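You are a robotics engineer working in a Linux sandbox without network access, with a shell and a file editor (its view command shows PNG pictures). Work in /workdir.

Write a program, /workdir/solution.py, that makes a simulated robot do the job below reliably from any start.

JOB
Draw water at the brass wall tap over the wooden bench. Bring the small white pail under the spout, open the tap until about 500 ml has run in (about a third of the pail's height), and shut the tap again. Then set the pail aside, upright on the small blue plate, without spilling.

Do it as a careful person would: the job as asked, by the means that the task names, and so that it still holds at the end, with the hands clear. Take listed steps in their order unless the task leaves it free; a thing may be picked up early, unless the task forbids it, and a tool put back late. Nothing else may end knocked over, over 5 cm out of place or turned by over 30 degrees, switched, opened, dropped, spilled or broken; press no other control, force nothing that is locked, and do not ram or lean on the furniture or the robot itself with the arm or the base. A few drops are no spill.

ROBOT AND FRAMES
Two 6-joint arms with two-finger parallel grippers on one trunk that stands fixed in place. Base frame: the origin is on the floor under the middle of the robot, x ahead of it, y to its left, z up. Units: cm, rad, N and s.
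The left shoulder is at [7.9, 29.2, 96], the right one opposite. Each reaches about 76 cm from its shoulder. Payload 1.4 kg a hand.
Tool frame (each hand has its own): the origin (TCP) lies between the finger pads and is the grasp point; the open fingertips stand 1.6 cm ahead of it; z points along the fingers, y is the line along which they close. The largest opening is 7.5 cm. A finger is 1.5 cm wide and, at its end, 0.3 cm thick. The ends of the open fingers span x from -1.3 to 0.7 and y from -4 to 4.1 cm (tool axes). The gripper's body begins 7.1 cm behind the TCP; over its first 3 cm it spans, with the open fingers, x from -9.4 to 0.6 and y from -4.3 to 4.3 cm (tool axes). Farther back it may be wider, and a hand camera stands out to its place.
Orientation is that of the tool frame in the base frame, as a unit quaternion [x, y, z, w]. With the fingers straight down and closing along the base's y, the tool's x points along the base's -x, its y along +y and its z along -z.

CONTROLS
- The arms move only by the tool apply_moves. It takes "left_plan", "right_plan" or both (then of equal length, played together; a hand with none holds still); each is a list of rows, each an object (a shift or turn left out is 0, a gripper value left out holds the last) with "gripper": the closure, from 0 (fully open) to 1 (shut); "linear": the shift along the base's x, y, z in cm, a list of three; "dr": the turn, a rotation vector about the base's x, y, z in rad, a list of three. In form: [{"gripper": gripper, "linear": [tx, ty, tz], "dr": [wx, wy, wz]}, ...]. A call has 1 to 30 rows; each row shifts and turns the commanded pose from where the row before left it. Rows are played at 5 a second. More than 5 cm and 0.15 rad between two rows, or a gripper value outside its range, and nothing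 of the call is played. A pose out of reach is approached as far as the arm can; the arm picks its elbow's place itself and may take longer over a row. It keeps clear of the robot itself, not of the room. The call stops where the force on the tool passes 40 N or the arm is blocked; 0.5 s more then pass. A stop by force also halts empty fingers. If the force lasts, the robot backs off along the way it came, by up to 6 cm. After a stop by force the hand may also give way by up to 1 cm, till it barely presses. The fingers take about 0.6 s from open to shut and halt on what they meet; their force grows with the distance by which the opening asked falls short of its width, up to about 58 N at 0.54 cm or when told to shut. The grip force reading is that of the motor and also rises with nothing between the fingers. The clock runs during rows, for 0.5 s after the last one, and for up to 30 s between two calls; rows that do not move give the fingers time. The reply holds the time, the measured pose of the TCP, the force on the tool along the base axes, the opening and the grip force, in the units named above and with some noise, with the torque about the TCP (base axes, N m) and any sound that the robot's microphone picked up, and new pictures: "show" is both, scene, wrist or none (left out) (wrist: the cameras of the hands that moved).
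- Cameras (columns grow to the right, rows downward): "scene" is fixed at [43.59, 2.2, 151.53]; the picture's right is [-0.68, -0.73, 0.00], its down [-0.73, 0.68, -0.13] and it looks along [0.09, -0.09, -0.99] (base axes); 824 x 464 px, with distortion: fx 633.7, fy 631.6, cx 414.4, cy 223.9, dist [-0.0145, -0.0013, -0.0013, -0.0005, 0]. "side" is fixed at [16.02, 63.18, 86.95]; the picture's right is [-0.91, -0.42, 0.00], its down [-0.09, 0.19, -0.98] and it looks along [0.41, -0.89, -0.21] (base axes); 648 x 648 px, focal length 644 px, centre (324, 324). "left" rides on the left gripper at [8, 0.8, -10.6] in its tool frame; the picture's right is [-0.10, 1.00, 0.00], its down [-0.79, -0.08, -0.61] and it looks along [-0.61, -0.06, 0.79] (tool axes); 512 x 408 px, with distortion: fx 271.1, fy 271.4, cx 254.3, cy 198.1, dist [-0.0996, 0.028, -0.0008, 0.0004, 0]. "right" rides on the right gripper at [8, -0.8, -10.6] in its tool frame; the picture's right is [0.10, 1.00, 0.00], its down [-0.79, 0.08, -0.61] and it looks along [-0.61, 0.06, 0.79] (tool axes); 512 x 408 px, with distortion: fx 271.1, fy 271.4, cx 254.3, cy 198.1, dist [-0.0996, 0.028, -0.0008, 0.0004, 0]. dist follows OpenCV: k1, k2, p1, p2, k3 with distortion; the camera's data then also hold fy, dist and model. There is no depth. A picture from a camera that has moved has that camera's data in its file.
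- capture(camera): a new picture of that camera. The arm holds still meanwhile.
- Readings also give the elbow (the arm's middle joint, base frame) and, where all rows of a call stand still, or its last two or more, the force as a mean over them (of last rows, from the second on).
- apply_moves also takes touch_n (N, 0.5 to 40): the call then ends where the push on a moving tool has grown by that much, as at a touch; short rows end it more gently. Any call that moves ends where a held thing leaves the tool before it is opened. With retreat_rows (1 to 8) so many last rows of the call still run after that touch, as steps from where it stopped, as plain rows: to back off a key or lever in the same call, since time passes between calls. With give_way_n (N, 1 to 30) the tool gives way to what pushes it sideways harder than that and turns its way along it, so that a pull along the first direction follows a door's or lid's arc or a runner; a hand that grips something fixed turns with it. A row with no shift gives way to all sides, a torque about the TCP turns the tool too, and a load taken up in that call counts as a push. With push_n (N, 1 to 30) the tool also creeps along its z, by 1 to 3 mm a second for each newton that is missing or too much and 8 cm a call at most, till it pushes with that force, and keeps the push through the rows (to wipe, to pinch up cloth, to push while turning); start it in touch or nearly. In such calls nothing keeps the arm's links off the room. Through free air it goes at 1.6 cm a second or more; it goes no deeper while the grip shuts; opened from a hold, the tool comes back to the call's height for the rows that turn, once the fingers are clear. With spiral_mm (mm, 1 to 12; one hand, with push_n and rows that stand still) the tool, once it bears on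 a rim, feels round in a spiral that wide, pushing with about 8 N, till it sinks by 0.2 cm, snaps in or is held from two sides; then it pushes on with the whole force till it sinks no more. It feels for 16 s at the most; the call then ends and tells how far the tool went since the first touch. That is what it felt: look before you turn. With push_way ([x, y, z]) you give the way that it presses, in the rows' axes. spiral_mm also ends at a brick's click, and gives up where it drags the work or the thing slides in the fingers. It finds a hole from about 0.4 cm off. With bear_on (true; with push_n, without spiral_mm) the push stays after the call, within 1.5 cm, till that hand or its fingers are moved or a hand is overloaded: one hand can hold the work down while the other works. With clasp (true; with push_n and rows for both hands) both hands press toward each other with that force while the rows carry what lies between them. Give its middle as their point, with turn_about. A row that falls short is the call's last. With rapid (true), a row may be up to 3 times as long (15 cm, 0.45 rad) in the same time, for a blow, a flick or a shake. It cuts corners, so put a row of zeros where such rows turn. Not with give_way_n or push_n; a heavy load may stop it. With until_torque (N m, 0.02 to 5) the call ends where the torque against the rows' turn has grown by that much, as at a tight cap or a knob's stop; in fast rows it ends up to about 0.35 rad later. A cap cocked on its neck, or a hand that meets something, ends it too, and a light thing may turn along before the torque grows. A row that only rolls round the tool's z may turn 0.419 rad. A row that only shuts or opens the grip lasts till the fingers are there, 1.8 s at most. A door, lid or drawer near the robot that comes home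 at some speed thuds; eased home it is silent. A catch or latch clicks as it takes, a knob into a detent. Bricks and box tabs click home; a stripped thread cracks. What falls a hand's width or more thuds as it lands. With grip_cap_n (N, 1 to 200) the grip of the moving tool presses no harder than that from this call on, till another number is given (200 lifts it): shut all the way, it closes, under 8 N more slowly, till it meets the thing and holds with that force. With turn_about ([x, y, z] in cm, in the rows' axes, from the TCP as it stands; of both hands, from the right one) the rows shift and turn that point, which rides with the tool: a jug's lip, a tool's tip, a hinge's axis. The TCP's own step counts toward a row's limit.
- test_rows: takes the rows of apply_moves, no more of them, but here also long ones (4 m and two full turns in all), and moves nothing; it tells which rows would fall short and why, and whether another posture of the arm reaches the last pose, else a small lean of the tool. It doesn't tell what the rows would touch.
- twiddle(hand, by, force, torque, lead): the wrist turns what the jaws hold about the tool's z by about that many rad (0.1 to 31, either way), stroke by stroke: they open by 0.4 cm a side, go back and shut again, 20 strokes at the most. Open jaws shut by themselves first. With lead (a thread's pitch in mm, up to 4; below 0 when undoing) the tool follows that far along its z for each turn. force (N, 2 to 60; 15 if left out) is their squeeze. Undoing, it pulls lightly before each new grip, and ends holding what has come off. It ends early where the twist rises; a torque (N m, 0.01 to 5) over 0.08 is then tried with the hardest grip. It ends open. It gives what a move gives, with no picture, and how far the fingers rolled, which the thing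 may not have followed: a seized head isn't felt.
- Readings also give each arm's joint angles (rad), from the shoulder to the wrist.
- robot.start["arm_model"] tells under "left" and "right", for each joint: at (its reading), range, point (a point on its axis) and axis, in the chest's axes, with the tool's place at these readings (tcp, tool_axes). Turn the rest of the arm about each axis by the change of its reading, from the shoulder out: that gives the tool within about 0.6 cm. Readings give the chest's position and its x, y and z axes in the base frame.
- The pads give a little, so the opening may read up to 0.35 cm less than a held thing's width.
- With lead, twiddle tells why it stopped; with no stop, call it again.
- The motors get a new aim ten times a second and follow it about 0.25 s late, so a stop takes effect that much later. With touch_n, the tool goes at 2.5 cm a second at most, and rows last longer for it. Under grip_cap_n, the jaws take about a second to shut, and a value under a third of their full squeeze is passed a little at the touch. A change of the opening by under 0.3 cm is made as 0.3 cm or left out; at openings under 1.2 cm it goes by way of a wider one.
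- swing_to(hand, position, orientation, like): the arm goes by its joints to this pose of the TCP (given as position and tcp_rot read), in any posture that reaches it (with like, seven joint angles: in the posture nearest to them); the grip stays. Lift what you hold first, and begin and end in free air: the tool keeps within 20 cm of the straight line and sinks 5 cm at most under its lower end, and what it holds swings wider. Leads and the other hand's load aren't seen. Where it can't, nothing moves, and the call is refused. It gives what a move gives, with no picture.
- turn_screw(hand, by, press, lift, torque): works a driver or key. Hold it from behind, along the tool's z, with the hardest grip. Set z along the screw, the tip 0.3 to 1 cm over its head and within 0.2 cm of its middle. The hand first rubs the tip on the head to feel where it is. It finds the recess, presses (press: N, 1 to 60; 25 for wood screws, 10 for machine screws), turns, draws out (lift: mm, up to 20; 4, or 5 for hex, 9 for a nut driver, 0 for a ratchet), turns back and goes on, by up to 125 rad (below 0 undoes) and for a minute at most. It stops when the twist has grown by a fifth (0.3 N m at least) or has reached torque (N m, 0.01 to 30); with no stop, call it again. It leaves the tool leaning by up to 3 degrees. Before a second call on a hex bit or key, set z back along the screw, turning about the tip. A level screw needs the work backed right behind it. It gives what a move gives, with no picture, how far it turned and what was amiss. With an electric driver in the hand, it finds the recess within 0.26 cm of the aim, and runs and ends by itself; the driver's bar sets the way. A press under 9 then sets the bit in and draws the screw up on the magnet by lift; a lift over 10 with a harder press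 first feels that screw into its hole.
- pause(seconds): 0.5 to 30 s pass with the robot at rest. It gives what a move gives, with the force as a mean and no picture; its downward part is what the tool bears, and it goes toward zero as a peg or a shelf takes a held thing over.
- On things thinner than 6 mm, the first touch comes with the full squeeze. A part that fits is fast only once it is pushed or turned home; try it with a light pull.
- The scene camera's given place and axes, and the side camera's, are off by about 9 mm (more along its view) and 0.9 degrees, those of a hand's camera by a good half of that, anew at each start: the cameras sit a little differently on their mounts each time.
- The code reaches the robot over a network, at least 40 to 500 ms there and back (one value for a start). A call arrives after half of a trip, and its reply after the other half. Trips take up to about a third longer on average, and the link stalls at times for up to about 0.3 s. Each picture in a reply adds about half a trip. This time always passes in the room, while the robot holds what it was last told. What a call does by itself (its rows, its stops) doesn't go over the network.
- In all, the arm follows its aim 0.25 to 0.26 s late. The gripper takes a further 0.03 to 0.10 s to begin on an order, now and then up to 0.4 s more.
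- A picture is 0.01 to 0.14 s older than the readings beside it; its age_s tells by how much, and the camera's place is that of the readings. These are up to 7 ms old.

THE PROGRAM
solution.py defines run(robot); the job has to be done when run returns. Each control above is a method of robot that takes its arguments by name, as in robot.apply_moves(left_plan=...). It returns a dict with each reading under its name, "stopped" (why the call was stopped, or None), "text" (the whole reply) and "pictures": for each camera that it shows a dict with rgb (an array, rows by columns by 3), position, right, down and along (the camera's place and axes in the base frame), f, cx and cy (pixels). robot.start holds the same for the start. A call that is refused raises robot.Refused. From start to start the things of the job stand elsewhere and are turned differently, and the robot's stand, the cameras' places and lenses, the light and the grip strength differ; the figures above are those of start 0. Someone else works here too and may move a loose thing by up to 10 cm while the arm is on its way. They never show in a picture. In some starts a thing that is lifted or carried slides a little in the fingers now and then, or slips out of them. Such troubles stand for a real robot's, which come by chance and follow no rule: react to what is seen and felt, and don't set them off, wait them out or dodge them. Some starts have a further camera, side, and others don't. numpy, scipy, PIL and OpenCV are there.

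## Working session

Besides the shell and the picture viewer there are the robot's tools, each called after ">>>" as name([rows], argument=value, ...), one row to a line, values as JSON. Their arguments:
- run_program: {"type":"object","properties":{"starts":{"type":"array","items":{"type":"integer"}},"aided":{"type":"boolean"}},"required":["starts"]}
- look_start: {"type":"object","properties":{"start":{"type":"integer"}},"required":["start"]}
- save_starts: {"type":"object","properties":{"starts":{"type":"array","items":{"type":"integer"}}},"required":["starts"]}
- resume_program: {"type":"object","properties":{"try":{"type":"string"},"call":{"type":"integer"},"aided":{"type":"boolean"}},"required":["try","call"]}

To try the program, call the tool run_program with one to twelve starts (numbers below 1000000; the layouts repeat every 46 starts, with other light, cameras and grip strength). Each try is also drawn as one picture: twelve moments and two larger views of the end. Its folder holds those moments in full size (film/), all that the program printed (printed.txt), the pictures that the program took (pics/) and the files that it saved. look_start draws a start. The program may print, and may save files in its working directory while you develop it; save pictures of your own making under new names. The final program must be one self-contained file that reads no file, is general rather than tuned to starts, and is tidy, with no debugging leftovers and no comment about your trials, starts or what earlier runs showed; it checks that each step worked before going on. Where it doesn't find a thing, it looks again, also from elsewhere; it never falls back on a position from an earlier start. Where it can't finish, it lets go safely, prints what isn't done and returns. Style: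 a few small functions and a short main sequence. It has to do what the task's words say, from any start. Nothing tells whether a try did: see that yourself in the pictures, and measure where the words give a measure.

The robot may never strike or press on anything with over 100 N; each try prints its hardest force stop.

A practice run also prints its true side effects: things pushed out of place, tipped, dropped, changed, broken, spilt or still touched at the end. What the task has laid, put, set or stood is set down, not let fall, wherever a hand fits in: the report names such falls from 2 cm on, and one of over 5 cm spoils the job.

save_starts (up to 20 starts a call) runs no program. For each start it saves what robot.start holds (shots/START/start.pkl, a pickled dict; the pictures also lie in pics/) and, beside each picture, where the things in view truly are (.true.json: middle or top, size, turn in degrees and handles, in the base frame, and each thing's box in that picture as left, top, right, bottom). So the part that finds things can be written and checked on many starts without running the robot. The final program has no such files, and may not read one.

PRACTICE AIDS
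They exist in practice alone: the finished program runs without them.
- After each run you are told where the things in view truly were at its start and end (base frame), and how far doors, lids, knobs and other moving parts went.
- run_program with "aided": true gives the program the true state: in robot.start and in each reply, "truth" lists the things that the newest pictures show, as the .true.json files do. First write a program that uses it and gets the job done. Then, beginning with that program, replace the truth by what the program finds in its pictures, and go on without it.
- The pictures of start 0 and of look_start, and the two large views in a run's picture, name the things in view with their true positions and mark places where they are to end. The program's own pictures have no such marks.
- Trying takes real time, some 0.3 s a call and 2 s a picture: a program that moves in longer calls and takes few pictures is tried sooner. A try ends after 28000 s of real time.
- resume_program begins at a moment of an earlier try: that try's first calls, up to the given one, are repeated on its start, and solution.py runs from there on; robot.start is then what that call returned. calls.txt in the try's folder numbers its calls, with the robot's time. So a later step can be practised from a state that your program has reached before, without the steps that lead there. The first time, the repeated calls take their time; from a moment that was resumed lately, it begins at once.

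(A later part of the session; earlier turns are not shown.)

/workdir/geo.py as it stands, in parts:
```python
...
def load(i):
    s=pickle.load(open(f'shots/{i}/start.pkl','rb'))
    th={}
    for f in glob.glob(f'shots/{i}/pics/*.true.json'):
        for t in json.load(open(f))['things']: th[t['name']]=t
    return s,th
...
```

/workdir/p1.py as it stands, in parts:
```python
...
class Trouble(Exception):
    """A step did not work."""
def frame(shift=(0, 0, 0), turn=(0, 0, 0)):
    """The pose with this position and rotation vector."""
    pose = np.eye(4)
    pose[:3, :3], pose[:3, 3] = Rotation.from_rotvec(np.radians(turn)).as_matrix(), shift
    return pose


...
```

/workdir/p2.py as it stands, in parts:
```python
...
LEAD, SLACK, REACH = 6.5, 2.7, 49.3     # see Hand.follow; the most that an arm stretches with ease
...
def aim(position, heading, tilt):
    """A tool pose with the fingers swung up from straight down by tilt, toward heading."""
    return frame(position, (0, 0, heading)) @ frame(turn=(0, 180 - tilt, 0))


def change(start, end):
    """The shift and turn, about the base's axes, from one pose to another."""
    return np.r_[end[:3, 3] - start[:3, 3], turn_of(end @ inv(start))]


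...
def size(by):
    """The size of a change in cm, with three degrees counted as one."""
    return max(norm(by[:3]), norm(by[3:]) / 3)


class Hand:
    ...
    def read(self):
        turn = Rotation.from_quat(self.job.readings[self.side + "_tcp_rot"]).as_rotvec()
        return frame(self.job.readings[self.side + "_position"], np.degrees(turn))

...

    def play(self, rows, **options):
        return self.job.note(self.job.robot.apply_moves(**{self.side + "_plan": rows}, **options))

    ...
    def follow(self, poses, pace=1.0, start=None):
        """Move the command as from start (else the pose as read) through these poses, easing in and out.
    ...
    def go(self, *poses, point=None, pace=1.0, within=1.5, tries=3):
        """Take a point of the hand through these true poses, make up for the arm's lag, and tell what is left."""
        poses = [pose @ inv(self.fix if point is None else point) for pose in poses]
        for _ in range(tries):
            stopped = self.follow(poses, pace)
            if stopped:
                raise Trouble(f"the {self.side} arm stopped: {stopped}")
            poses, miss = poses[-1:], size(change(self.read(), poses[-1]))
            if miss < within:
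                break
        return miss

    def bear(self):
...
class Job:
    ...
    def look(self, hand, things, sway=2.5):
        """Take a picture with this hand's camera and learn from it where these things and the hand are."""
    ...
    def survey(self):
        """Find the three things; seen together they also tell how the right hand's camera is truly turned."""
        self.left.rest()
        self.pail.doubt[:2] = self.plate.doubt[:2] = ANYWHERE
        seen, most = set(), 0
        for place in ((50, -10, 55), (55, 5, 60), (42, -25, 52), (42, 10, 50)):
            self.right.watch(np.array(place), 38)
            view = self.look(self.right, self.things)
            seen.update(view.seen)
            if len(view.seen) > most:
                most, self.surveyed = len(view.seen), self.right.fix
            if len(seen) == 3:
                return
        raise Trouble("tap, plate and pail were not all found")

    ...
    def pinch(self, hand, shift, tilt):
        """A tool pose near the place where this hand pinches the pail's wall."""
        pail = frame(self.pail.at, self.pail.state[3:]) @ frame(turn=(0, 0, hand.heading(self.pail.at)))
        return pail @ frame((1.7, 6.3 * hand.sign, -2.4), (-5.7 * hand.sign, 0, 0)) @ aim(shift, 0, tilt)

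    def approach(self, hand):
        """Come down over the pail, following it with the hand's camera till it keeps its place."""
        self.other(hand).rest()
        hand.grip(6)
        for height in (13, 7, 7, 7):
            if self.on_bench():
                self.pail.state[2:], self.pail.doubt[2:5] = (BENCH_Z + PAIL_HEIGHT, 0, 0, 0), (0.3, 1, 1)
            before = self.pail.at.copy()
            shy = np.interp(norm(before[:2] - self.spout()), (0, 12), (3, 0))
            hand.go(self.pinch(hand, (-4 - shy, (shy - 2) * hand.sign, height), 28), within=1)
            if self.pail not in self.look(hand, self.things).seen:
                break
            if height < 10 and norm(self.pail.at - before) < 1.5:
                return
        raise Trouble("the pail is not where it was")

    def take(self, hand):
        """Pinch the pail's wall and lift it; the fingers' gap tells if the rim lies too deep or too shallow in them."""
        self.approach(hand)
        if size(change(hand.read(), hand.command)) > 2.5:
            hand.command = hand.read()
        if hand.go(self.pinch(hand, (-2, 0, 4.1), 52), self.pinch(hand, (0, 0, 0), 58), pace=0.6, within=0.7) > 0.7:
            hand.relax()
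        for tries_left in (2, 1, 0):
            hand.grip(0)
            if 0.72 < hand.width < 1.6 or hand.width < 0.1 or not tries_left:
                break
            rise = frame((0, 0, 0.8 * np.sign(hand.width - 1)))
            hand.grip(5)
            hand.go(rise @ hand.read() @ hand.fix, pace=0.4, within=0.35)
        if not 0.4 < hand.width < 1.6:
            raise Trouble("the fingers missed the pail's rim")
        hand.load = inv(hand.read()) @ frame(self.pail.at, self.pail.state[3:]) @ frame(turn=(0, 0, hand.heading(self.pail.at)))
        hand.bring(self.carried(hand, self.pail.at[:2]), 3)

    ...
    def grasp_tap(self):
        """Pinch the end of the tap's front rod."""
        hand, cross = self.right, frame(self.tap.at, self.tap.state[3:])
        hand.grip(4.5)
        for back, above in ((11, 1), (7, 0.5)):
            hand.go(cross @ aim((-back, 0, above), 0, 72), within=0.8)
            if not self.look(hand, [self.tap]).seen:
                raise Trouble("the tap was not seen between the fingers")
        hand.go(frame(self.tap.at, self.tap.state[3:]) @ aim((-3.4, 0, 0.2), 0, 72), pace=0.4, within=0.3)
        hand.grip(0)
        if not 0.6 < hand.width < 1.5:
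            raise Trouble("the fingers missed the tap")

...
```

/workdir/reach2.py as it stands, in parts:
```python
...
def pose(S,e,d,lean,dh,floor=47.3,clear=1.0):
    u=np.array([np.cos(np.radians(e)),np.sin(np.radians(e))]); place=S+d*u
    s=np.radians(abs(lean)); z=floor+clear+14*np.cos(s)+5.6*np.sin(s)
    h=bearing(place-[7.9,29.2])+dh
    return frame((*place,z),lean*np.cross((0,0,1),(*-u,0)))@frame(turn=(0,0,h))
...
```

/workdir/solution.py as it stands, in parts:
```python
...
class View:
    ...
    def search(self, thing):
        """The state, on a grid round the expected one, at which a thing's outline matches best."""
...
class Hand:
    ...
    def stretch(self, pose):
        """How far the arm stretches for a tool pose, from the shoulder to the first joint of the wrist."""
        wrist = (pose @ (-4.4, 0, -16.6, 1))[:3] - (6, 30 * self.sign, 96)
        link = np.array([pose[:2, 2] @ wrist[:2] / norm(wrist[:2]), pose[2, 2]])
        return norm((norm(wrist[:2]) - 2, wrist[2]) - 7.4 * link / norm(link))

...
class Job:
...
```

View /workdir/v/a.png

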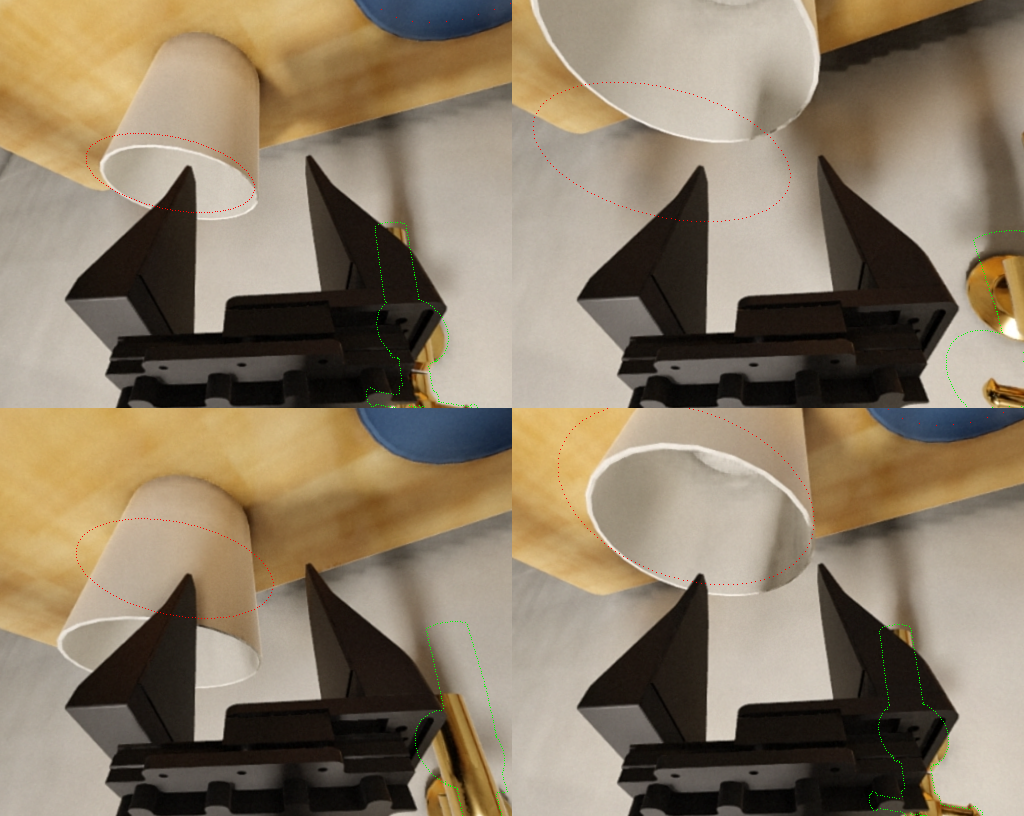

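```bash
cd /workdir && grep -H " el " runs/04[345]_*/log.txt | python -c "
import sys,re,collections
d=collections.defaultdict(list)
for l in sys.stdin:
    f,l=l.split(':',1); w=l.split()
    el=float(re.search(r' el (\S+)',l).group(1)); d[w[1],w[3][:12]].append((el,f.split('/')[1],w[0]))
for k in sorted(d): print(k,len(d[k]),sorted(d[k])[:6])
"; python - <<'E'
import sys; sys.path.insert(0,'/workdir')
import solution as S, pickle, numpy as np
class R: start=pickle.load(open('/workdir/shots/0/start.pkl','rb'))
j=S.Job(R); h=j.left
for l in pickle.load(open('/workdir/runs/045_start20/log.pkl','rb')):
    if l['side']=='left': print(l['n'],h.stretch(l['read']))
E
```

```text
('l', 'approach<tak') 81 [(0.407, '045_start20', '32'), (0.745, '045_start20', '35'), (0.768, '045_start20', '36'), (0.771, '045_start20', '34'), (0.801, '043_start33', '45'), (1.145, '045_start41', '42')]
('l', 'bear<hold<ca') 2 [(1.044, '045_start15', '82'), (1.695, '044_start29', '153')]
('l', 'bear<hold<fi') 24 [(0.955, '044_start3', '134'), (1.044, '044_start0', '118'), (1.059, '044_start19', '127'), (1.065, '044_start4', '124'), (1.077, '045_start15', '125'), (1.086, '044_start21', '105')]
('l', 'carry<fill') 310 [(1.314, '043_start33', '52'), (1.447, '045_start15', '15'), (1.473, '043_start33', '53'), (1.48, '045_start13', '39'), (1.508, '044_start4', '49'), (1.52, '043_start4', '50')]
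('l', 'carry<serve') 166 [(0.916, '044_start41', '263'), (0.923, '044_start41', '264'), (1.21, '045_start41', '174'), (1.258, '044_start41', '265'), (1.285, '044_start3', '166'), (1.381, '043_start3', '314')]
('l', 'hold<carry') 1467 [(0.232, '043_start41', '99'), (0.234, '043_start41', '128'), (0.236, '043_start41', '129'), (0.243, '043_start41', '143'), (0.244, '043_start41', '138'), (0.246, '043_start41', '125')]
('l', 'hold<fill') 391 [(0.74, '044_start3', '144'), (0.742, '044_start3', '143'), (0.745, '044_start3', '141'), (0.749, '044_start3', '145'), (0.752, '044_start3', '142'), (0.85, '044_start4', '132')]
('l', 'hold<serve') 145 [(0.686, '043_start4', '236'), (0.737, '043_start4', '237'), (0.737, '043_start4', '238'), (0.775, '043_start4', '239'), (0.784, '043_start4', '240'), (0.84, '043_start4', '242')]
('l', 'let_go<secur') 1 [(1.201, '045_start20', '39')]
('l', 'let_go<set_d') 38 [(1.381, '044_start41', '276'), (1.461, '043_start41', '265'), (1.566, '043_start4', '247'), (1.567, '044_start0', '148'), (1.587, '043_start4', '248'), (1.648, '044_start4', '167')]
('l', 'relax<hold<c') 70 [(0.246, '043_start41', '95'), (0.255, '043_start41', '126'), (0.288, '043_start41', '149'), (0.293, '043_start41', '131'), (0.337, '043_start41', '116'), (0.379, '043_start41', '106')]
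('l', 'relax<hold<f') 5 [(1.04, '043_start3', '129'), (1.042, '043_start3', '119'), (1.042, '043_start3', '124'), (1.045, '043_start3', '114'), (1.115, '043_start4', '143')]
('l', 'relax<set_do') 36 [(0.986, '044_start0', '146'), (1.012, '043_start41', '263'), (1.016, '043_start4', '245'), (1.131, '044_start41', '274'), (1.138, '044_start4', '165'), (1.461, '043_start33', '184')]
('l', 'relax<take<f') 2 [(1.398, '045_start12', '13'), (1.454, '045_start23', '33')]
('l', 'rest<approac') 35 [(2.25, '045_start23', '4'), (2.251, '044_start30', '8'), (2.251, '045_start22', '4'), (2.251, '045_start7', '4'), (2.253, '043_start29', '4'), (2.253, '043_start33', '8')]
('l', 'rest<leave') 36 [(2.208, '045_start13', '164'), (2.224, '045_start6', '179'), (2.231, '045_start8', '168'), (2.234, '043_start33', '190'), (2.236, '043_start3', '336'), (2.236, '044_start4', '171')]
('l', 'rest<set_dow') 36 [(2.208, '045_start13', '162'), (2.229, '044_start4', '169'), (2.231, '045_start8', '165'), (2.232, '043_start33', '188'), (2.236, '043_start3', '334'), (2.239, '043_start4', '250')]
('l', 'rest<survey<') 37 [(2.241, '043_start34', '1'), (2.241, '043_start35', '1'), (2.241, '043_start41', '1'), (2.241, '044_start28', '1'), (2.241, '044_start3', '1'), (2.241, '044_start41', '1')]
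('l', 'set_down<lea') 1 [(0.742, '043_start41', '262')]
('l', 'set_down<ser') 35 [(0.7, '043_start4', '244'), (0.981, '044_start0', '145'), (1.129, '044_start41', '273'), (1.14, '044_start4', '164'), (1.464, '043_start33', '183'), (1.482, '045_start41', '184')]
('l', 'take<fetch') 102 [(1.145, '043_start33', '49'), (1.147, '043_start33', '50'), (1.147, '043_start33', '51'), (1.346, '045_start15', '12'), (1.36, '045_start15', '13'), (1.36, '045_start15', '14')]
('l', 'take<fetch<w') 59 [(1.045, '043_start33', '47'), (1.265, '045_start41', '44'), (1.267, '045_start15', '10'), (1.279, '045_start41', '47'), (1.302, '045_start41', '48'), (1.314, '043_start16', '34')]
('r', 'approach<tak') 79 [(0.956, '043_start44', '10'), (1.185, '043_start44', '8'), (1.216, '043_start44', '6'), (1.29, '043_start16', '8'), (1.321, '045_start22', '8'), (1.34, '045_start13', '8')]
('r', 'carry<fetch') 359 [(1.089, '043_start44', '20'), (1.178, '043_start3', '30'), (1.234, '044_start3', '31'), (1.286, '044_start28', '35'), (1.306, '043_start44', '21'), (1.307, '043_start3', '29')]
('r', 'grasp_tap<wo') 225 [(0.857, '043_start44', '94'), (0.878, '043_start16', '89'), (0.887, '043_start44', '120'), (0.915, '043_start16', '117'), (1.042, '044_start19', '112'), (1.058, '045_start22', '112')]
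('r', 'let_go<secur') 1 [(1.845, '045_start15', '80')]
('r', 'let_go<set_d') 35 [(1.52, '043_start3', '34'), (1.564, '044_start3', '35'), (1.642, '044_start28', '39'), (1.773, '045_start7', '41'), (1.785, '043_start34', '39'), (1.881, '045_start11', '41')]
('r', 'let_go<work_') 92 [(1.274, '043_start44', '106'), (1.288, '043_start44', '131'), (1.288, '043_start44', '132'), (1.295, '043_start16', '101'), (1.304, '043_start16', '127'), (1.306, '043_start16', '128')]
('r', 'relax<set_do') 35 [(0.887, '043_start3', '32'), (0.981, '044_start3', '33'), (1.072, '044_start28', '37'), (1.267, '045_start7', '39'), (1.285, '043_start34', '37'), (1.405, '045_start11', '39')]
('r', 'relax<take<f') 1 [(0.864, '043_start44', '15')]
('r', 'rest<approac') 37 [(2.211, '043_start4', '32'), (2.218, '045_start22', '29'), (2.222, '043_start3', '37'), (2.229, '044_start3', '38'), (2.229, '044_start4', '32'), (2.229, '045_start23', '24')]
('r', 'rest<leave') 36 [(2.244, '044_start0', '153'), (2.244, '045_start11', '210'), (2.25, '044_start45', '185'), (2.255, '043_start29', '178'), (2.255, '045_start12', '141'), (2.255, '045_start6', '180')]
('r', 'rest<set_dow') 35 [(2.211, '043_start4', '31'), (2.218, '045_start22', '28'), (2.222, '043_start3', '36'), (2.229, '045_start23', '23'), (2.232, '044_start3', '37'), (2.232, '044_start4', '31')]
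('r', 'set_down<fet') 35 [(0.887, '043_start3', '31'), (0.981, '044_start3', '32'), (1.077, '044_start28', '36'), (1.272, '045_start7', '38'), (1.285, '043_start34', '36'), (1.405, '045_start11', '38')]
('r', 'take<fetch') 76 [(0.895, '043_start44', '17'), (0.913, '043_start44', '18'), (0.913, '043_start44', '19'), (1.395, '045_start13', '14'), (1.396, '045_start13', '12'), (1.401, '045_start13', '13')]
('r', 'take<fetch<w') 48 [(0.836, '043_start44', '12'), (0.846, '043_start44', '13'), (0.862, '043_start44', '14'), (1.325, '045_start13', '10'), (1.347, '043_start16', '10'), (1.424, '045_start22', '10')]
('r', 'watch<check_') 71 [(0.866, '043_start44', '134'), (0.897, '043_start44', '108'), (0.941, '043_start16', '103'), (0.946, '043_start16', '130'), (1.005, '044_start19', '104'), (1.028, '044_start19', '125')]
('r', 'watch<hold<c') 107 [(0.773, '043_start4', '84'), (0.834, '043_start44', '79'), (0.932, '043_start41', '240'), (0.941, '043_start44', '167'), (0.977, '043_start44', '62'), (0.986, '043_start16', '155')]
('r', 'watch<hold<f') 15 [(0.934, '043_start16', '82'), (1.028, '045_start41', '84'), (1.058, '045_start41', '146'), (1.061, '045_start13', '118'), (1.164, '045_start15', '130'), (1.182, '045_start12', '99')]
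('r', 'watch<hold<s') 4 [(1.258, '045_start13', '155'), (1.696, '044_start21', '156'), (2.253, '044_start36', '181'), (2.276, '043_start29', '166')]
('r', 'watch<measur') 22 [(1.031, '044_start4', '135'), (1.049, '043_start4', '172'), (1.052, '045_start22', '105'), (1.089, '045_start41', '115'), (1.096, '045_start13', '86'), (1.162, '045_start15', '72')]
('r', 'watch<serve<') 37 [(1.11, '045_start15', '165'), (1.178, '043_start4', '234'), (1.244, '045_start13', '149'), (1.3, '045_start12', '125'), (1.33, '045_start8', '155'), (1.395, '044_start4', '155')]
('r', 'watch<survey') 45 [(2.004, '044_start36', '4'), (2.018, '044_start45', '4'), (2.039, '043_start33', '4'), (2.047, '044_start30', '4'), (2.168, '044_start45', '6'), (2.171, '044_start36', '6')]
('r', 'work_tap<fil') 213 [(0.476, '043_start44', '103'), (0.527, '043_start44', '128'), (0.571, '043_start16', '98'), (0.606, '043_start16', '124'), (0.764, '043_start44', '104'), (0.792, '043_start44', '129')]
29 41.170056137826144
31 43.166147712621395
33 51.48604918143029
37 49.877304340276744
69 43.410644329893415
71 43.47106929796896
```

```bash
cd /workdir && python - <<'E'
s=open('p2.py').read()
def rep(a,b):
    global s
    assert s.count(a)==1,a
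    s=s.replace(a,b)
rep('''            stopped = self.follow(poses, pace)
            if stopped:
                raise Trouble(f"the {self.side} arm stopped: {stopped}")
            poses, miss = poses[-1:], size(change(self.read(), poses[-1]))
            if miss < within:
                break
        return miss
''','''            stopped = self.follow(poses, pace)
            poses, miss = poses[-1:], size(change(self.read(), poses[-1]))
            if miss < within:
                break
            if stopped:
                raise Trouble(f"the {self.side} arm stopped: {stopped}")
        return miss
''')
rep('''    def play(self, rows, **options):''','''    def within_reach(self, pose):
        """A true tool pose, drawn back toward the shoulder where the arm would be stretched too far."""
        way, excess = self.shoulder - pose[:2, 3], max(self.stretch(pose @ inv(self.fix)) - REACH, 0)
        return frame((*(excess * way / norm(way)), 0)) @ pose

    def play(self, rows, **options):''')
rep('''            hand.go(self.pinch(hand, (-4 - shy, (shy - 2) * hand.sign, height), 28), within=1)
''','''            hand.go(hand.within_reach(self.pinch(hand, (-4 - shy, (shy - 2) * hand.sign, height), 28)), within=1)
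''')
rep('''        self.approach(hand)
        if size(''','''        self.approach(hand)
        if hand.stretch(self.pinch(hand, (0, 0, 0), 58) @ inv(hand.fix)) > REACH + 1:
            raise Trouble(f"the pail is out of the {hand.side} hand's reach")
        if size(''')
rep("view = self.look(self.right, self.things)\n","view = self.look(self.right, self.things, 4)\n")
rep('''        for back, above in ((11, 1), (7, 0.5)):
            hand.go(cross @ aim((-back, 0, above), 0, 72), within=0.8)
            if not self.look(hand, [self.tap]).seen:''','''        for back, above, sway in ((11, 1, 2.5), (7, 0.5, 0.5)):
            hand.go(cross @ aim((-back, 0, above), 0, 72), within=0.8)
            if not self.look(hand, [self.tap], sway).seen:''')
open('p2.py','w').write(s)
E
cat p1.py p2.py dbg.py > solution.py; python -c "import solution"
```

```text
(no output)
```

>>> run_program(starts=[25,26,27,32,37,38,39,40,42,43,15,20], aided=true)

```text
start 25: the program ran to its end; ended at 283 s after 171 calls; force stops 0; side effects: none; picture: runs/046_start25/film.png
truly, at the start (base frame, cm): small berry pail middle [45.3, -13.2, 52.0], turned -111.0 degrees; side plate middle [56.6, 19.4, 46.2], turned 2.0 degrees; shower flow control middle [68.9, -22.5, 104.0], turned to 0.0 degrees (shut 0.0, open 90.0)
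truly, at the end (base frame, cm): small berry pail middle [57.4, 18.8, 52.7], turned -93.0 degrees; side plate middle [57.2, 18.9, 46.2], turned 5.0 degrees; shower flow control middle [68.9, -22.5, 104.0], turned to 0.0 degrees (shut 0.0, open 90.0)
truly, parts that move: shower flow control turns from 0 (shut) to 90 (open) degrees: 0 at the start, 0 to 0 on the way, 0 at the end; tap head turns from 0 (shut) to 85 (open) degrees: 0 at the start, 0 to 29.8 on the way, -0 at the end
TROUBLE 116.2 the pail did not get to its place
LEVEL head 0.1
LEVEL 11.7 s, timed 271, gauge 261 (0.124) lean 11
LEVEL head 0.1
TROUBLE 205.7 the left arm stopped: stopped in row 8 (left hand): the arm was blocked; the commanded pose is now the measured one
LEVEL 21.5 s, timed 499, gauge 468 (0.151) lean 2
LEVEL off 1.1 lean 1.7
About 499 ml drawn; the tap is shut; the pail stands on the plate.

real 463 s, cpu 21 s, 157 MB

start 26: the program ran to its end; ended at 324 s after 177 calls; force stops 0; side effects: none; picture: runs/046_start26/film.png
truly, at the start (base frame, cm): small berry pail middle [55.0, -26.1, 52.0], turned 6.0 degrees; side plate middle [42.2, 3.6, 46.2], turned 37.0 degrees; shower flow control middle [63.9, -27.5, 104.0], turned to 0.0 degrees (shut 0.0, open 90.0); tap head middle [64.1, -5.0, 73.5], turned to 0.0 degrees (shut 0.0, open 85.0)
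truly, at the end (base frame, cm): small berry pail middle [42.6, 3.1, 52.7], turned 36.0 degrees; side plate middle [42.4, 3.3, 46.2], turned 39.0 degrees; shower flow control middle [63.9, -27.5, 104.0], turned to 0.0 degrees (shut 0.0, open 90.0); tap head middle [64.1, -5.0, 73.5], turned to -0.0 degrees (shut 0.0, open 85.0)
truly, parts that move: shower flow control turns from 0 (shut) to 90 (open) degrees: 0 at the start, 0 to 0 on the way, 0 at the end; tap head turns from 0 (shut) to 85 (open) degrees: 0 at the start, 0 to 30.3 on the way, -0 at the end; shower heat control turns from 0 (shut) to 180 (open) degrees: 0 at the start, 0 to 0 on the way, 0 at the end
LEVEL head -0.1
LEVEL 12.6 s, timed 292, gauge 308 (0.089) lean 10
LEVEL head 0.0
LEVEL 21.7 s, timed 503, gauge 468 (0.077) lean 3
LEVEL 21.7 s, timed 503, gauge 484 (0.099) lean 2
LEVEL off 0.7 lean 1.7
About 503 ml drawn; the tap is shut; the pail stands on the plate.

real 514 s, cpu 21 s, 154 MB

start 27: the program ran to its end; ended at 330 s after 180 calls; force stops 0; side effects: none; picture: runs/046_start27/film.png
truly, at the start (base frame, cm): small berry pail middle [44.6, -24.1, 52.0], turned -35.0 degrees; side plate middle [43.0, 9.3, 46.2], turned 37.0 degrees; shower flow control middle [63.9, -22.5, 104.0], turned to 0.0 degrees (shut 0.0, open 90.0); tap head middle [64.1, 0.0, 73.5], turned to 0.0 degrees (shut 0.0, open 85.0)
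truly, at the end (base frame, cm): small berry pail middle [43.5, 8.2, 52.7], turned -15.0 degrees; side plate middle [43.4, 8.1, 46.2], turned 43.0 degrees; shower flow control middle [63.9, -22.5, 104.0], turned to 0.0 degrees (shut 0.0, open 90.0)
truly, parts that move: shower flow control turns from 0 (shut) to 90 (open) degrees: 0 at the start, 0 to 0 on the way, 0 at the end; tap head turns from 0 (shut) to 85 (open) degrees: 0 at the start, 0 to 32.7 on the way, -0 at the end
LEVEL head -2.8
LEVEL 12.5 s, timed 290, gauge 344 (0.073) lean 13
LEVEL head -4.1
LEVEL 21.4 s, timed 496, gauge 495 (0.067) lean 2
LEVEL 21.4 s, timed 496, gauge 545 (0.086) lean 1
LEVEL off 0.6 lean 0.6
About 496 ml drawn; the tap is shut; the pail stands on the plate.

real 549 s, cpu 24 s, 153 MB

start 32: the program ran to its end; ended at 279 s after 168 calls; force stops 0; side effects: none; picture: runs/046_start32/film.png
truly, at the start (base frame, cm): small berry pail middle [45.8, -22.8, 52.0], turned 28.0 degrees; side plate middle [46.0, 6.0, 46.2], turned 152.0 degrees; shower flow control middle [58.9, -22.5, 104.0], turned to 0.0 degrees (shut 0.0, open 90.0); tap head middle [59.1, 0.0, 73.5], turned to 0.0 degrees (shut 0.0, open 85.0); shower heat control middle [58.9, -47.5, 104.0], turned to 0.0 degrees (shut 0.0, open 180.0)
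truly, at the end (base frame, cm): small berry pail middle [46.5, 5.7, 52.7], turned 62.0 degrees; side plate middle [46.4, 5.7, 46.2], turned 152.0 degrees; shower flow control middle [58.9, -22.5, 104.0], turned to 0.0 degrees (shut 0.0, open 90.0); shower heat control middle [58.9, -47.5, 104.0], turned to 0.0 degrees (shut 0.0, open 180.0); tap head middle [59.1, 0.0, 73.5], turned to -0.0 degrees (shut 0.0, open 85.0)
truly, parts that move: shower flow control turns from 0 (shut) to 90 (open) degrees: 0 at the start, 0 to 0 on the way, 0 at the end; tap head turns from 0 (shut) to 85 (open) degrees: 0 at the start, 0 to 31 on the way, -0 at the end; shower heat control turns from 0 (shut) to 180 (open) degrees: 0 at the start, 0 to 0 on the way, 0 at the end
LEVEL head -0.6
LEVEL 11.9 s, timed 276, gauge 329 (0.083) lean 13
LEVEL head -1.2
LEVEL 21.5 s, timed 499, gauge 479 (0.093) lean 2
LEVEL 21.5 s, timed 499, gauge 506 (0.124) lean 1
LEVEL off 0.4 lean 0.6
About 499 ml drawn; the tap is shut; the pail stands on the plate.

real 469 s, cpu 23 s, 154 MB

start 37: the program ran to its end; ended at 345 s after 191 calls; force stops 0; side effects: none; picture: runs/046_start37/film.png
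truly, at the start (base frame, cm): small berry pail middle [49.7, -19.8, 52.0], turned -5.0 degrees; side plate middle [46.5, 7.1, 46.2], turned -80.0 degrees; shower flow control middle [63.9, -27.5, 104.0], turned to 0.0 degrees (shut 0.0, open 90.0); tap head middle [64.1, -5.0, 73.5], turned to 0.0 degrees (shut 0.0, open 85.0); shower heat control middle [63.9, -52.5, 104.0], turned to 0.0 degrees (shut 0.0, open 180.0)
truly, at the end (base frame, cm): small berry pail middle [46.9, 6.5, 52.7], turned 28.0 degrees; side plate middle [46.8, 6.6, 46.2], turned -76.0 degrees; shower flow control middle [63.9, -27.5, 104.0], turned to 0.0 degrees (shut 0.0, open 90.0); tap head middle [64.1, -5.0, 73.5], turned to -0.0 degrees (shut 0.0, open 85.0)
truly, parts that move: shower flow control turns from 0 (shut) to 90 (open) degrees: 0 at the start, 0 to 0 on the way, 0 at the end; tap head turns from 0 (shut) to 85 (open) degrees: 0 at the start, 0 to 31.5 on the way, -0 at the end; shower heat control turns from 0 (shut) to 180 (open) degrees: 0 at the start, 0 to 0 on the way, 0 at the end
TROUBLE 18.1 the pail is not where it was
LEVEL head 0.0
LEVEL 12.4 s, timed 288, gauge 302 (0.110) lean 11
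LEVEL head 0.5
LEVEL 21.4 s, timed 496, gauge 501 (0.090) lean 2
LEVEL 21.4 s, timed 496, gauge 501 (0.131) lean 1
LEVEL off 0.8 lean 1.3
About 496 ml drawn; the tap is shut; the pail stands on the plate.

real 567 s, cpu 27 s, 157 MB

start 38: the program ran to its end; ended at 301 s after 179 calls; force stops 0; side effects: none; picture: runs/046_start38/film.png
truly, at the start (base frame, cm): small berry pail middle [38.0, -40.5, 52.0], turned -123.0 degrees; side plate middle [43.1, 9.0, 46.2], turned -154.0 degrees; shower flow control middle [58.9, -22.5, 104.0], turned to 0.0 degrees (shut 0.0, open 90.0); tap head middle [59.1, 0.0, 73.5], turned to 0.0 degrees (shut 0.0, open 85.0); shower heat control middle [58.9, -47.5, 104.0], turned to 0.0 degrees (shut 0.0, open 180.0)
truly, at the end (base frame, cm): small berry pail middle [43.3, 8.7, 52.7], turned -50.0 degrees; side plate middle [43.2, 9.0, 46.2], turned -155.0 degrees; shower flow control middle [58.9, -22.5, 104.0], turned to 0.0 degrees (shut 0.0, open 90.0); shower heat control middle [58.9, -47.5, 104.0], turned to 0.0 degrees (shut 0.0, open 180.0); tap head middle [59.1, 0.0, 73.5], turned to -0.0 degrees (shut 0.0, open 85.0)
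truly, parts that move: shower flow control turns from 0 (shut) to 90 (open) degrees: 0 at the start, 0 to 0 on the way, 0 at the end; tap head turns from 0 (shut) to 85 (open) degrees: 0 at the start, 0 to 31.1 on the way, -0 at the end; shower heat control turns from 0 (shut) to 180 (open) degrees: 0 at the start, 0 to 0 on the way, 0 at the end
LEVEL head 0.1
LEVEL 11.8 s, timed 274, gauge 297 (0.114) lean 13
LEVEL head 1.1
LEVEL 21.6 s, timed 501, gauge 512 (0.106) lean 1
LEVEL 21.6 s, timed 501, gauge 506 (0.133) lean 1
LEVEL off 0.5 lean 0.7
About 501 ml drawn; the tap is shut; the pail stands on the plate.

real 454 s, cpu 26 s, 159 MB

start 39: the program ran to its end; ended at 286 s after 171 calls; force stops 0; side effects: none; picture: runs/046_start39/film.png
truly, at the start (base frame, cm): small berry pail middle [54.0, -23.2, 52.0], turned 11.0 degrees; side plate middle [41.8, 12.5, 46.2], turned 55.0 degrees; shower flow control middle [63.9, -22.5, 104.0], turned to 0.0 degrees (shut 0.0, open 90.0); tap head middle [64.1, 0.0, 73.5], turned to 0.0 degrees (shut 0.0, open 85.0)
truly, at the end (base frame, cm): small berry pail middle [42.6, 11.0, 53.0], turned 35.0 degrees; side plate middle [42.5, 11.5, 46.2], turned 58.0 degrees; shower flow control middle [63.9, -22.5, 104.0], turned to 0.0 degrees (shut 0.0, open 90.0)
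truly, parts that move: shower flow control turns from 0 (shut) to 90 (open) degrees: 0 at the start, 0 to 0 on the way, 0 at the end; tap head turns from 0 (shut) to 85 (open) degrees: 0 at the start, 0 to 31.5 on the way, -0 at the end
LEVEL head -0.5
LEVEL 11.7 s, timed 271, gauge 292 (0.123) lean 11
LEVEL head -0.2
LEVEL 21.6 s, timed 501, gauge 506 (0.091) lean 2
LEVEL 21.6 s, timed 501, gauge 506 (0.116) lean 4
LEVEL off 0.3 lean 3.8
About 501 ml drawn; the tap is shut; the pail stands on the plate.

real 469 s, cpu 21 s, 154 MB

start 40: the program ran to its end; ended at 358 s after 189 calls; force stops 0; side effects: none; picture: runs/046_start40/film.png
truly, at the start (base frame, cm): small berry pail middle [49.7, -22.3, 52.0], turned 149.0 degrees; side plate middle [40.2, 1.3, 46.2], turned -111.0 degrees; shower flow control middle [63.9, -22.5, 104.0], turned to 0.0 degrees (shut 0.0, open 90.0)
truly, at the end (base frame, cm): small berry pail middle [40.6, 0.2, 52.7], turned 144.0 degrees; side plate middle [40.7, 0.3, 46.2], turned -110.0 degrees; shower flow control middle [63.9, -22.5, 104.0], turned to 0.0 degrees (shut 0.0, open 90.0); shower heat control middle [63.9, -47.5, 104.0], turned to 0.0 degrees (shut 0.0, open 180.0)
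truly, parts that move: shower flow control turns from 0 (shut) to 90 (open) degrees: 0 at the start, 0 to 0 on the way, 0 at the end; tap head turns from 0 (shut) to 85 (open) degrees: 0 at the start, 0 to 31.9 on the way, -0 at the end; shower heat control turns from 0 (shut) to 180 (open) degrees: 0 at the start, 0 to 0 on the way, 0 at the end
LEVEL head 0.4
LEVEL 12.8 s, timed 297, gauge 334 (0.095) lean 10
LEVEL head 0.7
LEVEL 21.8 s, timed 506, gauge 529 (0.073) lean 2
LEVEL 21.8 s, timed 506, gauge 529 (0.110) lean 2
LEVEL off 0.2 lean 2.4
About 506 ml drawn; the tap is shut; the pail stands on the plate.

real 525 s, cpu 22 s, 155 MB

start 42: the program ran to its end; ended at 316 s after 183 calls; force stops 0; side effects: none; picture: runs/046_start42/film.png
truly, at the start (base frame, cm): small berry pail middle [42.6, -17.0, 52.0], turned -115.0 degrees; side plate middle [53.2, 17.7, 46.2], turned -171.0 degrees; shower flow control middle [63.9, -17.5, 104.0], turned to 0.0 degrees (shut 0.0, open 90.0); tap head middle [64.1, 5.0, 73.5], turned to 0.0 degrees (shut 0.0, open 85.0); shower heat control middle [63.9, -42.5, 104.0], turned to 0.0 degrees (shut 0.0, open 180.0)
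truly, at the end (base frame, cm): small berry pail middle [53.3, 17.3, 52.7], turned -76.0 degrees; side plate middle [53.1, 17.5, 46.2], turned -168.0 degrees; shower flow control middle [63.9, -17.5, 104.0], turned to 0.0 degrees (shut 0.0, open 90.0); shower heat control middle [63.9, -42.5, 104.0], turned to 0.0 degrees (shut 0.0, open 180.0); tap head middle [64.1, 5.0, 73.5], turned to -0.0 degrees (shut 0.0, open 85.0)
truly, parts that move: shower flow control turns from 0 (shut) to 90 (open) degrees: 0 at the start, 0 to 0 on the way, 0 at the end; tap head turns from 0 (shut) to 85 (open) degrees: 0 at the start, 0 to 30.7 on the way, -0 at the end; shower heat control turns from 0 (shut) to 180 (open) degrees: 0 at the start, 0 to 0 on the way, 0 at the end
TROUBLE 16.8 the pail is not where it was
LEVEL head -5.4
LEVEL 12.3 s, timed 285, gauge 302 (0.101) lean 11
LEVEL head -0.4
LEVEL 21.0 s, timed 487, gauge 484 (0.082) lean 3
LEVEL 21.0 s, timed 487, gauge 495 (0.125) lean 2
LEVEL off 0.6 lean 2.0
About 487 ml drawn; the tap is shut; the pail stands on the plate.

real 535 s, cpu 27 s, 156 MB

start 43: the program ran to its end; ended at 241 s after 143 calls; force stops 0; side effects: none; picture: runs/046_start43/film.png
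truly, at the start (base frame, cm): small berry pail middle [38.6, -12.0, 52.0], turned -92.0 degrees; side plate middle [46.3, 11.4, 46.2], turned 71.0 degrees; tap head middle [64.1, 0.0, 73.5], turned to 0.0 degrees (shut 0.0, open 85.0)
truly, at the end (base frame, cm): small berry pail middle [45.6, 11.5, 52.7], turned -66.0 degrees; side plate middle [45.8, 11.6, 46.2], turned 75.0 degrees
truly, parts that move: tap head turns from 0 (shut) to 85 (open) degrees: 0 at the start, 0 to 31.2 on the way, -0 at the end; shower flow control turns from 0 (shut) to 90 (open) degrees: 0 at the start, 0 to 0 on the way, 0 at the end
LEVEL head 0.2
LEVEL 11.9 s, timed 276, gauge 282 (0.118) lean 11
LEVEL head -0.3
LEVEL 21.6 s, timed 501, gauge 490 (0.097) lean 1
LEVEL 21.6 s, timed 501, gauge 506 (0.120) lean 3
LEVEL off 0.8 lean 2.6
About 501 ml drawn; the tap is shut; the pail stands on the plate.

real 393 s, cpu 19 s, 156 MB

start 15: the program ran to its end; ended at 271 s after 143 calls; force stops 0; side effects: none; picture: runs/046_start15/film.png
truly, at the start (base frame, cm): small berry pail middle [46.4, -11.5, 52.0], turned 22.0 degrees; side plate middle [50.6, 23.8, 46.2], turned 70.0 degrees; shower flow control middle [68.9, -22.5, 104.0], turned to 0.0 degrees (shut 0.0, open 90.0)
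truly, at the end (base frame, cm): small berry pail middle [52.3, 23.1, 52.7], turned 54.0 degrees; side plate middle [52.3, 23.2, 46.2], turned 70.0 degrees; shower flow control middle [68.9, -22.5, 104.0], turned to 0.0 degrees (shut 0.0, open 90.0)
truly, parts that move: shower flow control turns from 0 (shut) to 90 (open) degrees: 0 at the start, 0 to 0 on the way, 0 at the end; tap head turns from 0 (shut) to 85 (open) degrees: 0 at the start, 0 to 29.8 on the way, -0 at the end
LEVEL head 0.0
LEVEL 11.7 s, timed 271, gauge 276 (0.116) lean 10
LEVEL head -0.5
LEVEL 21.5 s, timed 499, gauge 490 (0.092) lean 0
LEVEL 21.5 s, timed 499, gauge 479 (0.089) lean 4
LEVEL off 1.0 lean 4.4
About 499 ml drawn; the tap is shut; the pail stands on the plate.

real 430 s, cpu 18 s, 155 MB

start 20: the program ran to its end; ended at 283 s after 167 calls; force stops 0; side effects: none; picture: runs/046_start20/film.png
truly, at the start (base frame, cm): small berry pail middle [47.9, -23.4, 52.0], turned 2.0 degrees; side plate middle [43.1, 9.1, 46.2], turned 25.0 degrees; shower flow control middle [58.9, -22.5, 104.0], turned to 0.0 degrees (shut 0.0, open 90.0); tap head middle [59.1, 0.0, 73.5], turned to 0.0 degrees (shut 0.0, open 85.0)
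truly, at the end (base frame, cm): small berry pail middle [43.8, 8.7, 52.7], turned 25.0 degrees; side plate middle [43.6, 8.8, 46.2], turned 27.0 degrees; shower flow control middle [58.9, -22.5, 104.0], turned to 0.0 degrees (shut 0.0, open 90.0); tap head middle [59.1, 0.0, 73.5], turned to -0.0 degrees (shut 0.0, open 85.0)
truly, parts that move: shower flow control turns from 0 (shut) to 90 (open) degrees: 0 at the start, 0 to 0 on the way, 0 at the end; tap head turns from 0 (shut) to 85 (open) degrees: 0 at the start, 0 to 30.8 on the way, -0 at the end
LEVEL head -0.2
LEVEL 12.0 s, timed 278, gauge 287 (0.112) lean 10
LEVEL head -0.1
LEVEL 21.6 s, timed 501, gauge 484 (0.087) lean 0
LEVEL 21.6 s, timed 501, gauge 512 (0.122) lean 1
LEVEL off 0.5 lean 0.7
About 501 ml drawn; the tap is shut; the pail stands on the plate.

real 463 s, cpu 23 s, 155 MB
```

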